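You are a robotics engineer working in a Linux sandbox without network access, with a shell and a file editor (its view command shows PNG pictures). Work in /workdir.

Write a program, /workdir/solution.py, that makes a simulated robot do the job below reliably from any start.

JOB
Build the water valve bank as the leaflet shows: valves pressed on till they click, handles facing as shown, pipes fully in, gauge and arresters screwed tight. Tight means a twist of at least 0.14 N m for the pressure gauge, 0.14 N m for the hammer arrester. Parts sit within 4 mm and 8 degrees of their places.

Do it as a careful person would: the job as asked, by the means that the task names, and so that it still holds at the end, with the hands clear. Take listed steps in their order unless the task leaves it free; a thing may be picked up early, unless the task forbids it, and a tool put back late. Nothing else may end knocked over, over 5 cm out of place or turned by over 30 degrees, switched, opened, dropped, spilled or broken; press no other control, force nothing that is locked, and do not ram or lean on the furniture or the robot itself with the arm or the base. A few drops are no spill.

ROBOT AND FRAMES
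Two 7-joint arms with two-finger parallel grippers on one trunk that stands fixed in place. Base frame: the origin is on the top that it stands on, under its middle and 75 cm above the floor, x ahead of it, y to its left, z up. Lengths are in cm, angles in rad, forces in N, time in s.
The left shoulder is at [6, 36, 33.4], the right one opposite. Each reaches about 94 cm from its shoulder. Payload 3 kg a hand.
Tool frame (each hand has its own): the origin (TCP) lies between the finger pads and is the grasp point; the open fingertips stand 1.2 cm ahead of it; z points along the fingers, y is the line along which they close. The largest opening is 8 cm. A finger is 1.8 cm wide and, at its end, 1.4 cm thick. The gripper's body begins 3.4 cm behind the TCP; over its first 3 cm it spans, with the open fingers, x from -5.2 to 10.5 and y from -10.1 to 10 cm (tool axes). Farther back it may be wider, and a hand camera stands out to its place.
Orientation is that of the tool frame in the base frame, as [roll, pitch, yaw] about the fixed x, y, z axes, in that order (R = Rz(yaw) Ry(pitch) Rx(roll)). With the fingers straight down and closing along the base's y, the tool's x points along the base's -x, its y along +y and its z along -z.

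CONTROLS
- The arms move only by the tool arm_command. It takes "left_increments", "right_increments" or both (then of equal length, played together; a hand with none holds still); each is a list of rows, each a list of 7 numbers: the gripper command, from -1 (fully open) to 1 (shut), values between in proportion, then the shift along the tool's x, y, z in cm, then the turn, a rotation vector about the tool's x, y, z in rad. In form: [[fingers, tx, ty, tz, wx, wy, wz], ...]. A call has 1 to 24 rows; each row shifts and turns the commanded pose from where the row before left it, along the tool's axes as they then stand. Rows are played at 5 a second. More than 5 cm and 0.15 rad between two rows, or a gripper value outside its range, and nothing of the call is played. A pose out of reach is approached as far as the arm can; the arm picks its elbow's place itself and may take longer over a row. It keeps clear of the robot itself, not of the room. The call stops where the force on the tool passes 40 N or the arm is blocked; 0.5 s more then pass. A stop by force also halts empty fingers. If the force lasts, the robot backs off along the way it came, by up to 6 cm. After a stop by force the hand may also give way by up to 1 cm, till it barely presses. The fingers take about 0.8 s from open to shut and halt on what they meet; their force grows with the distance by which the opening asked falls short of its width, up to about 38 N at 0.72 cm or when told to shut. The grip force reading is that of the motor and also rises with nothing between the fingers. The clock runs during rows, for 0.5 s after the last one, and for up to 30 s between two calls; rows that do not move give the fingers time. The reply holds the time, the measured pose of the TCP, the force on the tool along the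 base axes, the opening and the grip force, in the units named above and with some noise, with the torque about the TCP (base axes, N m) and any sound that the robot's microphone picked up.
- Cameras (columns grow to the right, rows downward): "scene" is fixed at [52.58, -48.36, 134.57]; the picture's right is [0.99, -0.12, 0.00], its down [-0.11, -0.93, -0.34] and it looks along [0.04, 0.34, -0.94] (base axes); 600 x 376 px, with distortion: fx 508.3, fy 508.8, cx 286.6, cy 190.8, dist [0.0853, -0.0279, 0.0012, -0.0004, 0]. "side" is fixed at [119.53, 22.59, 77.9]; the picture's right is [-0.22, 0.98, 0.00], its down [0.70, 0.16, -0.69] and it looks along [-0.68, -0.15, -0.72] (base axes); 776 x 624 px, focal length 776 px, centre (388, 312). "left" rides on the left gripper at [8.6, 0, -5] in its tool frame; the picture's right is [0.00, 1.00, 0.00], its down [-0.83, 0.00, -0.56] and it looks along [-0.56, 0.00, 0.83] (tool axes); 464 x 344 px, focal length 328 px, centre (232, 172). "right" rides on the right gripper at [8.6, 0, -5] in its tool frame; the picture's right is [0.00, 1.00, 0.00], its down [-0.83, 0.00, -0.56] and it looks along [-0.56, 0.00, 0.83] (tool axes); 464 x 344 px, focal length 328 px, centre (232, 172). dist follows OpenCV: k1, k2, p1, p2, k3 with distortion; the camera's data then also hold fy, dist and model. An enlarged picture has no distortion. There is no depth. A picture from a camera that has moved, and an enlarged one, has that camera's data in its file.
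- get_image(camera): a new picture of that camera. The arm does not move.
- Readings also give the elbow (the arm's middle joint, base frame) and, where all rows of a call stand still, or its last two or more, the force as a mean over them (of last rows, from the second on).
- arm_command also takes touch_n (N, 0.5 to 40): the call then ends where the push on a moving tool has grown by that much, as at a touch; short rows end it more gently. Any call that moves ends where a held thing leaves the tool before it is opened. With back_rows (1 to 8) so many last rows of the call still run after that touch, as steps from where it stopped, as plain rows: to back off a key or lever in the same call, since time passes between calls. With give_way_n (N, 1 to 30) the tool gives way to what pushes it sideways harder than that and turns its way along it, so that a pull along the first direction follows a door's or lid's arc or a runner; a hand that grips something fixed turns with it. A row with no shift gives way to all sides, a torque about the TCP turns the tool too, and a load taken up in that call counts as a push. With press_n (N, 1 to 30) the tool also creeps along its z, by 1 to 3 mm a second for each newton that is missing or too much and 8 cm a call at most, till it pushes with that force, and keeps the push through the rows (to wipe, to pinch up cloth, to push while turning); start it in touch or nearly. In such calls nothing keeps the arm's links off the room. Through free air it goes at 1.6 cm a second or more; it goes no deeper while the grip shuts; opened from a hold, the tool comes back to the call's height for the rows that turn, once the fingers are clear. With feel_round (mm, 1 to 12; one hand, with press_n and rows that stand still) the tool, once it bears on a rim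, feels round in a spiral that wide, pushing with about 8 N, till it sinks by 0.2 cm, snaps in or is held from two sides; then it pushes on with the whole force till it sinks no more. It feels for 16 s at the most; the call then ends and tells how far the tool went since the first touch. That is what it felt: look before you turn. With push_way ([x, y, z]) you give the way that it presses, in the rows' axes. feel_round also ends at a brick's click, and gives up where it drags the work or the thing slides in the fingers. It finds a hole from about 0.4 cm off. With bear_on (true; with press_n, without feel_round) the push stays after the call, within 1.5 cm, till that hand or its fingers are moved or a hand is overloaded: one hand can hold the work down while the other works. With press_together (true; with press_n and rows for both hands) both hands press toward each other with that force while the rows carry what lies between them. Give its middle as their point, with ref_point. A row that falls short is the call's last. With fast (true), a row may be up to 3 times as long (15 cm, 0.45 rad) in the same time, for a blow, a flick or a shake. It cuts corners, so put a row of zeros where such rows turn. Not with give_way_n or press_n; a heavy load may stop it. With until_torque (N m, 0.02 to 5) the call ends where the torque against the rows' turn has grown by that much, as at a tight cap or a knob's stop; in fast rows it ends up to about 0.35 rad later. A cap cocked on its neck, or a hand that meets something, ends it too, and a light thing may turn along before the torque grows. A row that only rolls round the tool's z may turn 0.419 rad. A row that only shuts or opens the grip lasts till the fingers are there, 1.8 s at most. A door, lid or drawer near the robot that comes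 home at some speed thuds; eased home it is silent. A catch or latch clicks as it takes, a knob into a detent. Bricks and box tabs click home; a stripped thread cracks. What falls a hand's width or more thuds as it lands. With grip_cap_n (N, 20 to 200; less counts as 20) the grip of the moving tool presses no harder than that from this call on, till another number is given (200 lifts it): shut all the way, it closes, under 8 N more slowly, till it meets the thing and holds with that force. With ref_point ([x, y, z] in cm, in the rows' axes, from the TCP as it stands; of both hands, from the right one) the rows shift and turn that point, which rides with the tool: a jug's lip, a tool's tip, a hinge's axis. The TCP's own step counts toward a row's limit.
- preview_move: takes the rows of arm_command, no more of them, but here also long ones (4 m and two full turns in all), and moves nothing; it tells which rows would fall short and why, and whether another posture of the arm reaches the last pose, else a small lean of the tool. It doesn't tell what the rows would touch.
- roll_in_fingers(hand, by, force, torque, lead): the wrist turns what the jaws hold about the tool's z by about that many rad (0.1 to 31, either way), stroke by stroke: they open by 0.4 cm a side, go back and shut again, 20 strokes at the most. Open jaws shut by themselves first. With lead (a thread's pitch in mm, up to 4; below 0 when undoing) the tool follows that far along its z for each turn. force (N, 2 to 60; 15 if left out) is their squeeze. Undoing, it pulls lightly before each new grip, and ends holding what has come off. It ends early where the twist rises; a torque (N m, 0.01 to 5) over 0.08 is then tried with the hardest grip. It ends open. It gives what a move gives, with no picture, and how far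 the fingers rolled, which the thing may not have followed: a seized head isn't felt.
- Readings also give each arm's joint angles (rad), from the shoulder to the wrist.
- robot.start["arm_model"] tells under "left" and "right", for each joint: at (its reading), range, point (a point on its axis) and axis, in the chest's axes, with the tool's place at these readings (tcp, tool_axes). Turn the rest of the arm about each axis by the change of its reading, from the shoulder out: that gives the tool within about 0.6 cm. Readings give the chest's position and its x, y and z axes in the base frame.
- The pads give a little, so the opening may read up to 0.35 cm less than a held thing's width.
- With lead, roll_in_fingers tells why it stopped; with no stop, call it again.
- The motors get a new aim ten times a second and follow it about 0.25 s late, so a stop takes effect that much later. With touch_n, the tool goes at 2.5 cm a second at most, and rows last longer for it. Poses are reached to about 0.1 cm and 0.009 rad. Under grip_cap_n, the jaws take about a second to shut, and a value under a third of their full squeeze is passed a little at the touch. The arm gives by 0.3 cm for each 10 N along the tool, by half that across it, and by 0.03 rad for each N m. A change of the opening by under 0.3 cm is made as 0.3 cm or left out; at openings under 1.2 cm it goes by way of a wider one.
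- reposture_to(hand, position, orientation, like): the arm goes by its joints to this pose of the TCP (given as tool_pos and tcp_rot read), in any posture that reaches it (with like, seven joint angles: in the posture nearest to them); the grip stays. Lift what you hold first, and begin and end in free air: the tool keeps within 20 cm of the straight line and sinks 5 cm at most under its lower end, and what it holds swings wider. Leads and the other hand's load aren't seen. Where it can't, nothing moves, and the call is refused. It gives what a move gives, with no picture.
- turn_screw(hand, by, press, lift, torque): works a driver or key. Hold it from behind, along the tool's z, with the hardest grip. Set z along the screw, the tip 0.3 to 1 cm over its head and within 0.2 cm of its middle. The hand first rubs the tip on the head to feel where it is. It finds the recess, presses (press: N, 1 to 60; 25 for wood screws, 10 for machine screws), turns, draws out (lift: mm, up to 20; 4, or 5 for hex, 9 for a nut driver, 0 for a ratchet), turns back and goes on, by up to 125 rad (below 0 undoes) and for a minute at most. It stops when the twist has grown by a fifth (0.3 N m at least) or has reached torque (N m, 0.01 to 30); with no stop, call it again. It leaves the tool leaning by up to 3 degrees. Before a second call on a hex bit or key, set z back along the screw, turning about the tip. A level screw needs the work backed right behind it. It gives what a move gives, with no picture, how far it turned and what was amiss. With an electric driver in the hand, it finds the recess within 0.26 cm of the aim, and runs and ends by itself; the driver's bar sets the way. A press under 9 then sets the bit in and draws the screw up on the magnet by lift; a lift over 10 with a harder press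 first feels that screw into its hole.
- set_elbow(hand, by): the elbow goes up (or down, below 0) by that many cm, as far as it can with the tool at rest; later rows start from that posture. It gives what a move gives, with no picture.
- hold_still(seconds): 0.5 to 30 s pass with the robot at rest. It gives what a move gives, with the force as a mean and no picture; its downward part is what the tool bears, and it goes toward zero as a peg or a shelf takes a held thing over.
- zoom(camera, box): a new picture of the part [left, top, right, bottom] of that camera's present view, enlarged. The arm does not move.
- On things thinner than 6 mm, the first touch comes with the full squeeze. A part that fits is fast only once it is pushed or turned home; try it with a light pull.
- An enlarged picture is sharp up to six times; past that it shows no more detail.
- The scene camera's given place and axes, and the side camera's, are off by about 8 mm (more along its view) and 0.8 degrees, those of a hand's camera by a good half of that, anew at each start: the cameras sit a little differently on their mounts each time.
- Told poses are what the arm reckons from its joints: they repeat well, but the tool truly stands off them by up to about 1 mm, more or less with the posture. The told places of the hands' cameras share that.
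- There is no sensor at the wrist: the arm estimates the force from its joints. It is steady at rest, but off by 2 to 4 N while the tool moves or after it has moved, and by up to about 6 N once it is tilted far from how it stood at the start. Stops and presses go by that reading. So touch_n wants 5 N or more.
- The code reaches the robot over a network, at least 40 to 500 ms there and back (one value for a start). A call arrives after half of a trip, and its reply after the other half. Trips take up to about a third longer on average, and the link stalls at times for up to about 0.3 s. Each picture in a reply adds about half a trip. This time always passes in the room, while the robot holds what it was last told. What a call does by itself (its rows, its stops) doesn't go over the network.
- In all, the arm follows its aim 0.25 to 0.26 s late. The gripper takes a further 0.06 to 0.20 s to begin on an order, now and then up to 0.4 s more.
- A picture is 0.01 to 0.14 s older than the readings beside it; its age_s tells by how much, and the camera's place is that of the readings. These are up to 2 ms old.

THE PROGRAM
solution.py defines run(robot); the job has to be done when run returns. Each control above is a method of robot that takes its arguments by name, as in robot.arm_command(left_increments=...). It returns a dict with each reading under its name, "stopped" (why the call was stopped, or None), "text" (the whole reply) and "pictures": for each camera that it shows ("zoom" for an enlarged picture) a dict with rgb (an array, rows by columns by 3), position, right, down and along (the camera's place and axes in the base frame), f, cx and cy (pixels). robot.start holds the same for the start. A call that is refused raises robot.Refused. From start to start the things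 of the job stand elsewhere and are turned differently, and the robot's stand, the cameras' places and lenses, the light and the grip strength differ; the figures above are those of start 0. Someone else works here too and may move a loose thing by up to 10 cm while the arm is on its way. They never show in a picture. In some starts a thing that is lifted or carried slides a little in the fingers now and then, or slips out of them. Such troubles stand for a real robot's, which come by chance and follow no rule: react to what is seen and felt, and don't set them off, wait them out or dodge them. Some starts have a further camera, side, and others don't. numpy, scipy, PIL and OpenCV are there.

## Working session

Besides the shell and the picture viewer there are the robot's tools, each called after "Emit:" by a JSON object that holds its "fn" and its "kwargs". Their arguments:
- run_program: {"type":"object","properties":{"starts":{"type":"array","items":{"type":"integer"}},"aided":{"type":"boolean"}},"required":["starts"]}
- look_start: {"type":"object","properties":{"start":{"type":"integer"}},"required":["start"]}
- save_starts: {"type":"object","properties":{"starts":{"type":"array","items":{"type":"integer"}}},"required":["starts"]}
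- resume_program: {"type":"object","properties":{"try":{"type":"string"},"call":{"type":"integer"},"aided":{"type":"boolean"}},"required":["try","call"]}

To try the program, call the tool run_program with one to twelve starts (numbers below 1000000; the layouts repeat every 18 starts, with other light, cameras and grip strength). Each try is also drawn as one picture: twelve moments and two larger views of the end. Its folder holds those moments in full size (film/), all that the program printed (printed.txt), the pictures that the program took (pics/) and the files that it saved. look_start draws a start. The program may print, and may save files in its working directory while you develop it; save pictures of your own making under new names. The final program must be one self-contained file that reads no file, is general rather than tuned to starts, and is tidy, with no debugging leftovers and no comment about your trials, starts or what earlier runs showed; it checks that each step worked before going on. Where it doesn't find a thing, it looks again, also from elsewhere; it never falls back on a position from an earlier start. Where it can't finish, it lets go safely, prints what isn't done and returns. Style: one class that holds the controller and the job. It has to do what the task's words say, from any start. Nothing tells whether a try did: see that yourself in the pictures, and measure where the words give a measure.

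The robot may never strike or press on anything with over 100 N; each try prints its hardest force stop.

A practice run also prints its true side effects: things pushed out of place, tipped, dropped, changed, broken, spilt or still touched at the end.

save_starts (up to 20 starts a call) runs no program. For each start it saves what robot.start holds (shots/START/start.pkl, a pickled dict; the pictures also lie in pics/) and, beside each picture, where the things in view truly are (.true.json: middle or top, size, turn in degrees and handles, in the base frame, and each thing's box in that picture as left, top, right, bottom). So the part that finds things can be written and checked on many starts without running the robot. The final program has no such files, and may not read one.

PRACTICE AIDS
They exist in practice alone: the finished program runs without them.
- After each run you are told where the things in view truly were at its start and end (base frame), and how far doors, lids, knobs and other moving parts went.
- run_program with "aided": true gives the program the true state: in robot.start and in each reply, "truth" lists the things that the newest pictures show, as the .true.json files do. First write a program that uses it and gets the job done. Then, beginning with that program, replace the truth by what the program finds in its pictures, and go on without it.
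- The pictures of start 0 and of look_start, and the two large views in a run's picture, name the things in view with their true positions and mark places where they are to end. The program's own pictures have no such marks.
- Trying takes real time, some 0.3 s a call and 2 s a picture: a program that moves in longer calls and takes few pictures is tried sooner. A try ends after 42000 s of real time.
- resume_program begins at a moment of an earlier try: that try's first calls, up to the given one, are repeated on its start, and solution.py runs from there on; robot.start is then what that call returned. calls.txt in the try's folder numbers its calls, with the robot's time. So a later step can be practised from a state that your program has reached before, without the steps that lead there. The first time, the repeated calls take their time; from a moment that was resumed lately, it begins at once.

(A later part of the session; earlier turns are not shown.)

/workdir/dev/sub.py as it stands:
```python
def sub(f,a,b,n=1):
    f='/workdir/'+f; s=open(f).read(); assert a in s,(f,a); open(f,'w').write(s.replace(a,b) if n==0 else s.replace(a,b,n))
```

Emit:
{"fn": "resume_program", "kwargs": {"try": "015_start100", "call": 214}}

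```text
start 100: the program ran to its end; ended at 651 s after 5 calls; force stops 0; side effects: none; picture: runs/016_start100/film.png
truly, at the start (base frame, cm): blue pipe middle [73.0, 15.4, 5.9], turned 45.0 degrees; blue pipe middle [80.0, 22.5, 5.9], turned 45.0 degrees; blue pipe middle [72.7, 22.8, 5.9], turned 45.0 degrees; blue pipe middle [76.5, 19.0, 5.9], turned 45.0 degrees; red pipe middle [69.1, 19.3, 5.9], turned 45.0 degrees; red pipe middle [76.2, 26.3, 5.9], turned 45.0 degrees; red pipe middle [81.4, 27.8, 5.9], turned 45.0 degrees; blue valve middle [24.0, -12.9, 2.0], turned 14.0 degrees; blue valve middle [25.3, 3.0, 2.0], turned 47.0 degrees; blue valve middle [40.0, -23.7, 1.8], turned -23.0 degrees; blue valve middle [32.2, -30.9, 1.4], turned -47.0 degrees; red valve middle [15.8, -7.9, 2.0], turned 141.0 degrees; red valve middle [36.8, -10.7, 2.1], turned 147.0 degrees; red valve middle [21.7, -2.1, 2.0], turned 83.0 degrees; pressure gauge middle [66.9, 40.8, 3.3], turned 127.0 degrees; hammer arrester middle [64.5, 23.5, 5.8], turned 45.0 degrees
truly, at the end (base frame, cm): blue pipe middle [73.0, 15.4, 5.9], turned 45.0 degrees; blue pipe middle [80.0, 22.5, 5.9], turned 45.0 degrees; blue pipe middle [72.7, 22.8, 5.9], turned 45.0 degrees; blue pipe middle [76.5, 19.0, 5.9], turned 45.0 degrees; red pipe middle [69.2, 19.3, 5.9], turned 45.0 degrees; red pipe middle [76.2, 26.3, 5.9], turned 45.0 degrees; red pipe middle [81.5, 27.7, 5.9], turned 45.0 degrees; blue valve middle [24.0, -12.9, 2.0], turned 14.0 degrees; blue valve middle [25.3, 3.1, 2.0], turned 47.0 degrees; blue valve middle [40.2, -23.8, 1.7], turned -24.0 degrees; blue valve middle [32.2, -30.9, 1.4], turned -47.0 degrees; red valve middle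 [38.8, -1.4, 9.5], turned -133.0 degrees; red valve middle [36.9, -10.7, 2.1], turned 147.0 degrees; red valve middle [21.7, -2.1, 2.0], turned 83.0 degrees; pressure gauge middle [51.3, 12.5, 8.9], turned 112.0 degrees; hammer arrester middle [56.8, 18.3, 11.4], turned 91.0 degrees
['stopped', 'text', 'time', 'left_tool_pos', 'left_tcp_rot', 'left_force', 'left_wrist_torque', 'left_width', 'left_grip_force', 'left_joint angles', 'left_elbow', 'right_tool_pos', 'right_tcp_rot', 'right_force', 'right_wrist_torque', 'right_width', 'right_grip_force', 'right_joint angles', 'right_elbow', 'chest position', 'chest axes', 'taken', 'pictures', 'arm_model']
start 644.8 [38.37, -0.93, 11.81] [3.14, 0.0, -0.298] [-6.3, -8.1, 28.6] 2.67 None ['taken']
still 645.9 [38.38, -0.93, 11.81] [3.14, 0.0, -0.298] [-6.2, -8.2, 28.6] 2.67 None ["right joints allow a turn about the tool's z of: [4.712, -1.745]"]
open 647.8 [38.37, -0.93, 11.78] [3.14, 0.0, -0.298] [-1.4, -1.1, -0.4] 3.86 None ["right joints allow a turn about the tool's z of: [4.712, -1.745]"]
still 648.8 [38.37, -0.93, 11.78] [3.14, 0.0, -0.298] [-1.2, -1.1, -0.4] 3.86 None ["right joints allow a turn about the tool's z of: [4.712, -1.745]"]
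back 650.0 [38.31, -0.96, 16.56] [3.142, -0.002, -0.298] [-1.5, -0.1, 0.5] 3.86 None ["right joints allow a turn about the tool's z of: [4.014, -1.571]"]
still 650.9 [38.3, -0.97, 16.55] [3.14, 0.0, -0.298] [-1.6, -0.2, 0.3] 3.86 None ["right joints allow a turn about the tool's z of: [4.014, -1.571]"]
```

```bash
cd /workdir && cat > solution.py <<'E'
def show(t,r): print(t,r['time'],r['left_tool_pos'],r['left_tcp_rot'][2],r['left_force'],r['left_wrist_torque'],r['left_width'],r['left_grip_force'],r['stopped'],[l[:90] for l in r['text'].split('\n') if not l.startswith(('left_','right_','time','chest','truth','left joints'))])
def run(robot):
    S=lambda f,n:[[f,0,0,0,0,0,0]]*n
    show('start',robot.start)
    show('shut',robot.arm_command(left_increments=S(1,1),grip_cap_n=200))
    show('still',robot.arm_command(left_increments=S(1,3)))
    for k in range(14):
        show('turn',robot.arm_command(left_increments=[[1,0,0,0,0,0,.02]]*2+S(1,3)))
    show('open',robot.arm_command(left_increments=S(-.55,1)+S(-.55,3)))
    show('up',robot.arm_command(left_increments=[[-.55,0,0,-2,0,0,0]]*4))
E
```

```text
(no output)
```

Emit:
{"fn": "resume_program", "kwargs": {"try": "015_start0", "call": 87}}

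```text
start 0: the program ran to its end; ended at 306 s after 18 calls; force stops 0; side effects: none; picture: runs/017_start0/film.png
truly, at the start (base frame, cm): blue pipe middle [73.0, 15.4, 5.9], turned 45.0 degrees; blue pipe middle [80.0, 22.5, 5.9], turned 45.0 degrees; blue pipe middle [72.7, 22.8, 5.9], turned 45.0 degrees; blue pipe middle [76.5, 19.0, 5.9], turned 45.0 degrees; red pipe middle [69.2, 19.2, 5.9], turned 45.0 degrees; red pipe middle [76.2, 26.3, 5.9], turned 45.0 degrees; red pipe middle [81.5, 27.7, 5.9], turned 45.0 degrees; blue valve middle [33.3, -30.2, 1.8], turned -113.0 degrees; blue valve middle [41.6, 15.5, 2.0], turned 54.0 degrees; blue valve middle [26.9, -13.3, 2.0], turned 42.0 degrees; blue valve middle [28.6, -21.4, 2.0], turned 125.0 degrees; red valve middle [21.1, -18.7, 2.0], turned 29.0 degrees; red valve middle [32.1, 4.3, 2.0], turned 132.0 degrees; red valve middle [25.3, -3.1, 2.0], turned 88.0 degrees; pressure gauge middle [71.3, 37.4, 3.3], turned -130.0 degrees; hammer arrester middle [64.5, 23.5, 5.8], turned 45.0 degrees
truly, at the end (base frame, cm): blue pipe middle [73.0, 15.4, 5.9], turned 45.0 degrees; blue pipe middle [80.0, 22.5, 5.9], turned 45.0 degrees; blue pipe middle [72.7, 22.8, 5.9], turned 45.0 degrees; blue pipe middle [76.5, 19.0, 5.9], turned 45.0 degrees; red pipe middle [69.2, 19.2, 5.9], turned 45.0 degrees; red pipe middle [76.2, 26.3, 5.9], turned 45.0 degrees; red pipe middle [81.5, 27.7, 5.9], turned 45.0 degrees; blue valve middle [33.3, -30.2, 1.8], turned -113.0 degrees; blue valve middle [41.6, 15.5, 2.0], turned 54.0 degrees; blue valve middle [26.9, -13.3, 2.0], turned 42.0 degrees; blue valve middle [28.5, -21.4, 2.0], turned 125.0 degrees; red valve middle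 [21.1, -18.6, 2.0], turned 29.0 degrees; red valve middle [32.1, 4.3, 2.0], turned 132.0 degrees; red valve middle [25.3, -3.1, 2.0], turned 88.0 degrees; pressure gauge middle [51.1, 12.6, 8.9], turned -173.0 degrees; hammer arrester middle [64.5, 23.5, 5.8], turned 45.0 degrees
start 274.9 [51.12, 12.65, 10.35] 0.841 [-0.1, 0.7, -1.0] [-0.09, 0.09, 0.13] 7.41 0.0 the twist at the wrist rose to the torque asked for ['fingers rolled: 5.637', 'strokes: 5', 'stopped: the twist at the wrist rose to the torque asked for']
shut 276.7 [51.12, 12.65, 10.35] 0.841 [0.1, 0.7, -0.9] [-0.1, 0.1, 0.1] 4.93 37.9 None []
still 278.0 [51.12, 12.65, 10.35] 0.84 [0.0, 0.7, -0.9] [-0.11, 0.09, 0.08] 4.93 37.7 None []
turn 279.7 [51.12, 12.65, 10.35] 0.813 [-1.0, 1.1, -0.6] [-0.19, 0.06, 0.34] 4.93 37.7 None []
turn 281.4 [51.12, 12.65, 10.35] 0.768 [-0.4, -0.1, -0.9] [-0.06, -0.1, 0.2] 4.9 37.9 None []
turn 283.2 [51.12, 12.65, 10.35] 0.731 [0.1, -0.7, -0.4] [-0.04, -0.05, 0.22] 4.9 37.9 None []
turn 284.9 [51.1, 12.63, 10.36] 0.707 [0.1, 0.1, -1.1] [-0.26, -0.06, 0.83] 4.9 37.4 None []
turn 286.6 [51.13, 12.66, 10.36] 0.691 [2.0, 1.8, -1.4] [-0.23, 0.14, 1.51] 4.93 37.4 None []
turn 288.4 [51.09, 12.62, 10.37] 0.648 [-0.5, 0.9, -1.6] [-0.4, 0.06, 1.5] 4.96 38.3 None []
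turn 290.1 [51.04, 12.58, 10.38] 0.609 [-4.1, -0.3, -2.0] [-0.37, -0.08, 1.36] 4.99 37.9 None []
turn 291.9 [50.93, 12.53, 10.4] 0.562 [-4.1, -2.4, -1.7] [-0.27, 0.03, 1.06] 4.99 38.0 None []
turn 293.6 [51.04, 12.59, 10.41] 0.515 [-3.7, -1.6, -1.8] [-0.2, -0.06, 1.03] 4.99 37.2 None []
turn 295.3 [51.12, 12.65, 10.38] 0.471 [0.3, -1.0, -1.4] [0.11, -0.02, 0.85] 4.99 37.9 None []
turn 297.1 [51.2, 12.72, 10.39] 0.433 [0.9, -0.1, -1.9] [0.04, -0.16, 0.96] 4.99 37.6 None []
turn 298.8 [51.12, 12.67, 10.39] 0.396 [-1.3, -0.9, -1.9] [-0.02, -0.09, 0.86] 4.96 37.7 None []
turn 300.5 [51.24, 12.69, 10.4] 0.345 [2.8, 0.8, -0.5] [0.0, 0.07, 0.65] 4.93 37.5 None []
turn 302.2 [51.19, 12.67, 10.41] 0.311 [2.0, 2.1, 0.0] [-0.03, -0.02, 0.89] 4.9 37.7 None []
open 303.9 [51.13, 12.66, 10.4] 0.285 [-1.1, 1.0, -0.2] [-0.13, -0.03, 0.06] 6.2 0.0 None []
up 305.4 [51.33, 12.78, 18.32] 0.285 [0.3, 0.4, -0.5] [-0.09, -0.02, 0.13] 6.2 0.0 None []
```

```bash
cd /workdir && cp -r src src_bak_015 && python3 - <<'E'
import re
exec(open('dev/sub.py').read())
f='src/35_search.py'
import os
print(os.listdir('src'))
s=open(f).read()
print(s[:200])
print([ (fn, [l for l in open('src/'+fn) if 'bank' in l].__len__()) for fn in sorted(os.listdir('src'))])
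E
cat ev.sh; cat tmp/a8.py; cat dev/truth.py | head -40
```

```text
['30_vision.py', '40_arm.py', '70_handling.py', '80_joining.py', '10_geometry.py', '20_models.py', '00_head.py', '35_search.py', '60_looking.py', '50_control.py']
def tone_map(view, tone, blur):
    """Where the picture shows the tone; a bright bevel shows as a sharp change of colour."""
    if tone == BEVEL:
        contrast = cv2.morphologyEx(view.rgb, cv2.MO
[('00_head.py', 1), ('10_geometry.py', 0), ('20_models.py', 0), ('30_vision.py', 0), ('35_search.py', 27), ('40_arm.py', 0), ('50_control.py', 2), ('60_looking.py', 26), ('70_handling.py', 4), ('80_joining.py', 4)]
#!/bin/bash
cd /workdir; export OMP_NUM_THREADS=1
python3 tmp/a8.py "[(f,0) for f in RUNS[:7]]" tmp/m1.png m > tmp/o1.txt 2>&1 &
sleep 2; python3 tmp/a8.py "[(f,0) for f in RUNS[7:]]+[('runs/013_start4/log.pkl',0),('runs/013_start4/log.pkl',1),('runs/014_start0/log.pkl',0),('runs/014_start0/log.pkl',4)]" tmp/m2.png m > tmp/o2.txt 2>&1; wait; cat tmp/o1.txt tmp/o2.txt
exec(open('/workdir/dev/data.py').read())
ims=[]; stats={}
def survey_views(f):
    V=load(f)
    if '/01'+'1_' in f or '/012_' in f:
        U=[v for v in V if (v.cam=='scene' and v.tag=='tile') or v.tag.startswith('far')]; return V,[U[3::2]+U[:3]]
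    S=[v for v in V if 'survey' in v.tag]; G=[]
    for v in S:
        if not G or (v.cam=='scene' and G[-1][-1].cam in HANDS): G.append([])
        G[-1].append(v)
    return V,[g[::-1] for g in G]
for f,k in eval(sys.argv[1]):
    V,G=survey_views(f); U=G[k]; T=all_truth(U); fix=U[0].fix; bank=fix[0]; t0=time.time(); out=[]; got=[]
    need={k:sum(s.kind is k for s in STEPS) for k in map(id,KINDS)}; miss=lambda:[k for k in KINDS if sum(p.kind is k for p in got)<sum(s.kind is k for s in STEPS)]
    for usual in(True,True,False):
        got+=new_parts(U,miss() if sys.argv[3]=='m' else KINDS,usual,bank,fix+got)
    for p in got:
        kind=p.kind; c=centre_of(p); d=min([(np.linalg.norm(c-t['centre']),i) for i,t in enumerate(T) if kind_of(t['name']) is kind]+[(99,0)])
        good=d[0]<1.0 and upright(p)==(not 20<T[d[1]]['tilt']<160); p.t=d[1] if good else -1; p.d=d[0]
        stats.setdefault((kind.name.split()[-1],good),[]).append((p.match,d[0]))
        if (not good) or (good and (p.match<.75 or d[0]>.3 or k)) and (not k or kind is GAUGE): out.append(f"{'ok' if good else 'BAD'} {kind.name} m{p.match:.2f} d{d[0]:.1f} az{p.pose[2,2]:.1f}")
    hit={p.t for p in got}; t1=time.time()
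    for c,bs in [(np.array(t['centre']),[]) for i,t in enumerate(T) if i not in hit and any(w in t['name'] for w in('valve','pipe','gauge','arrester'))]+[(centre_of(p),[p]) for p in got if p.t<0 or p.d>.6]:
        vs=[v for v in U if in_picture(v,project(v,c),5)]; vs.sort(key=lambda v:-scale_at(v,c))
        for v in (vs*4)[:4]: ims.append(crop_at(v,quality(v,bs,without(got,*bs)+fix),c,2,24,220))
    print(f[-20:-8],len(U),round(t1-t0,1),'missed',[t['name'] for i,t in enumerate(T) if i not in hit],out,flush=True)
for k,x in sorted(stats.items()): x=np.array(x); print(k,len(x),'match',np.percentile(x[:,0],[0,10,50,90,100]).round(2),'d',np.percentile(x[:,1],[50,90,100]).round(2))
if ims: mont(ims[:64],8,sys.argv[2])
def calibrated(f):
    V,mo=loadrun(f); C=pickle.load(open('/workdir/tmp/cal.pkl','rb'))[f]
    for k in mo: mo[k].pose=C[1][k]
    return V,mo,C[0]
def kind_of(name):
    t=RED if 'red' in name else BLUE
    return VALVES[t] if 'valve' in name else PIPES[t] if 'pipe' in name else GAUGE if 'gauge' in name else ARRESTER
def centre_of(p): return apply(p.pose,p.kind.middle+(.7*X if 'valve' in p.kind.name else 0))
def all_truth(V):
    T=[]
    for v in V:
        for t in v.truth or []:
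            if not any(u['name']==t['name'] and np.linalg.norm(np.subtract(u['centre'],t['centre']))<1 for u in T): T.append(t)
    if sum('arrester' in t['name'] for t in T)<2: T.append(dict(name='hammer arrester',centre=list(apply(MTRUE,(27.9,3.45,5.75))),tilt=0,yaw=45))
    return T
def upright_parts(T):
    return [body(kind_of(t['name']).shape,frame(np.array(t['centre'])-kind_of(t['name']).middle),kind=kind_of(t['name'])) for t in T if 'valve' not in t['name']]
```

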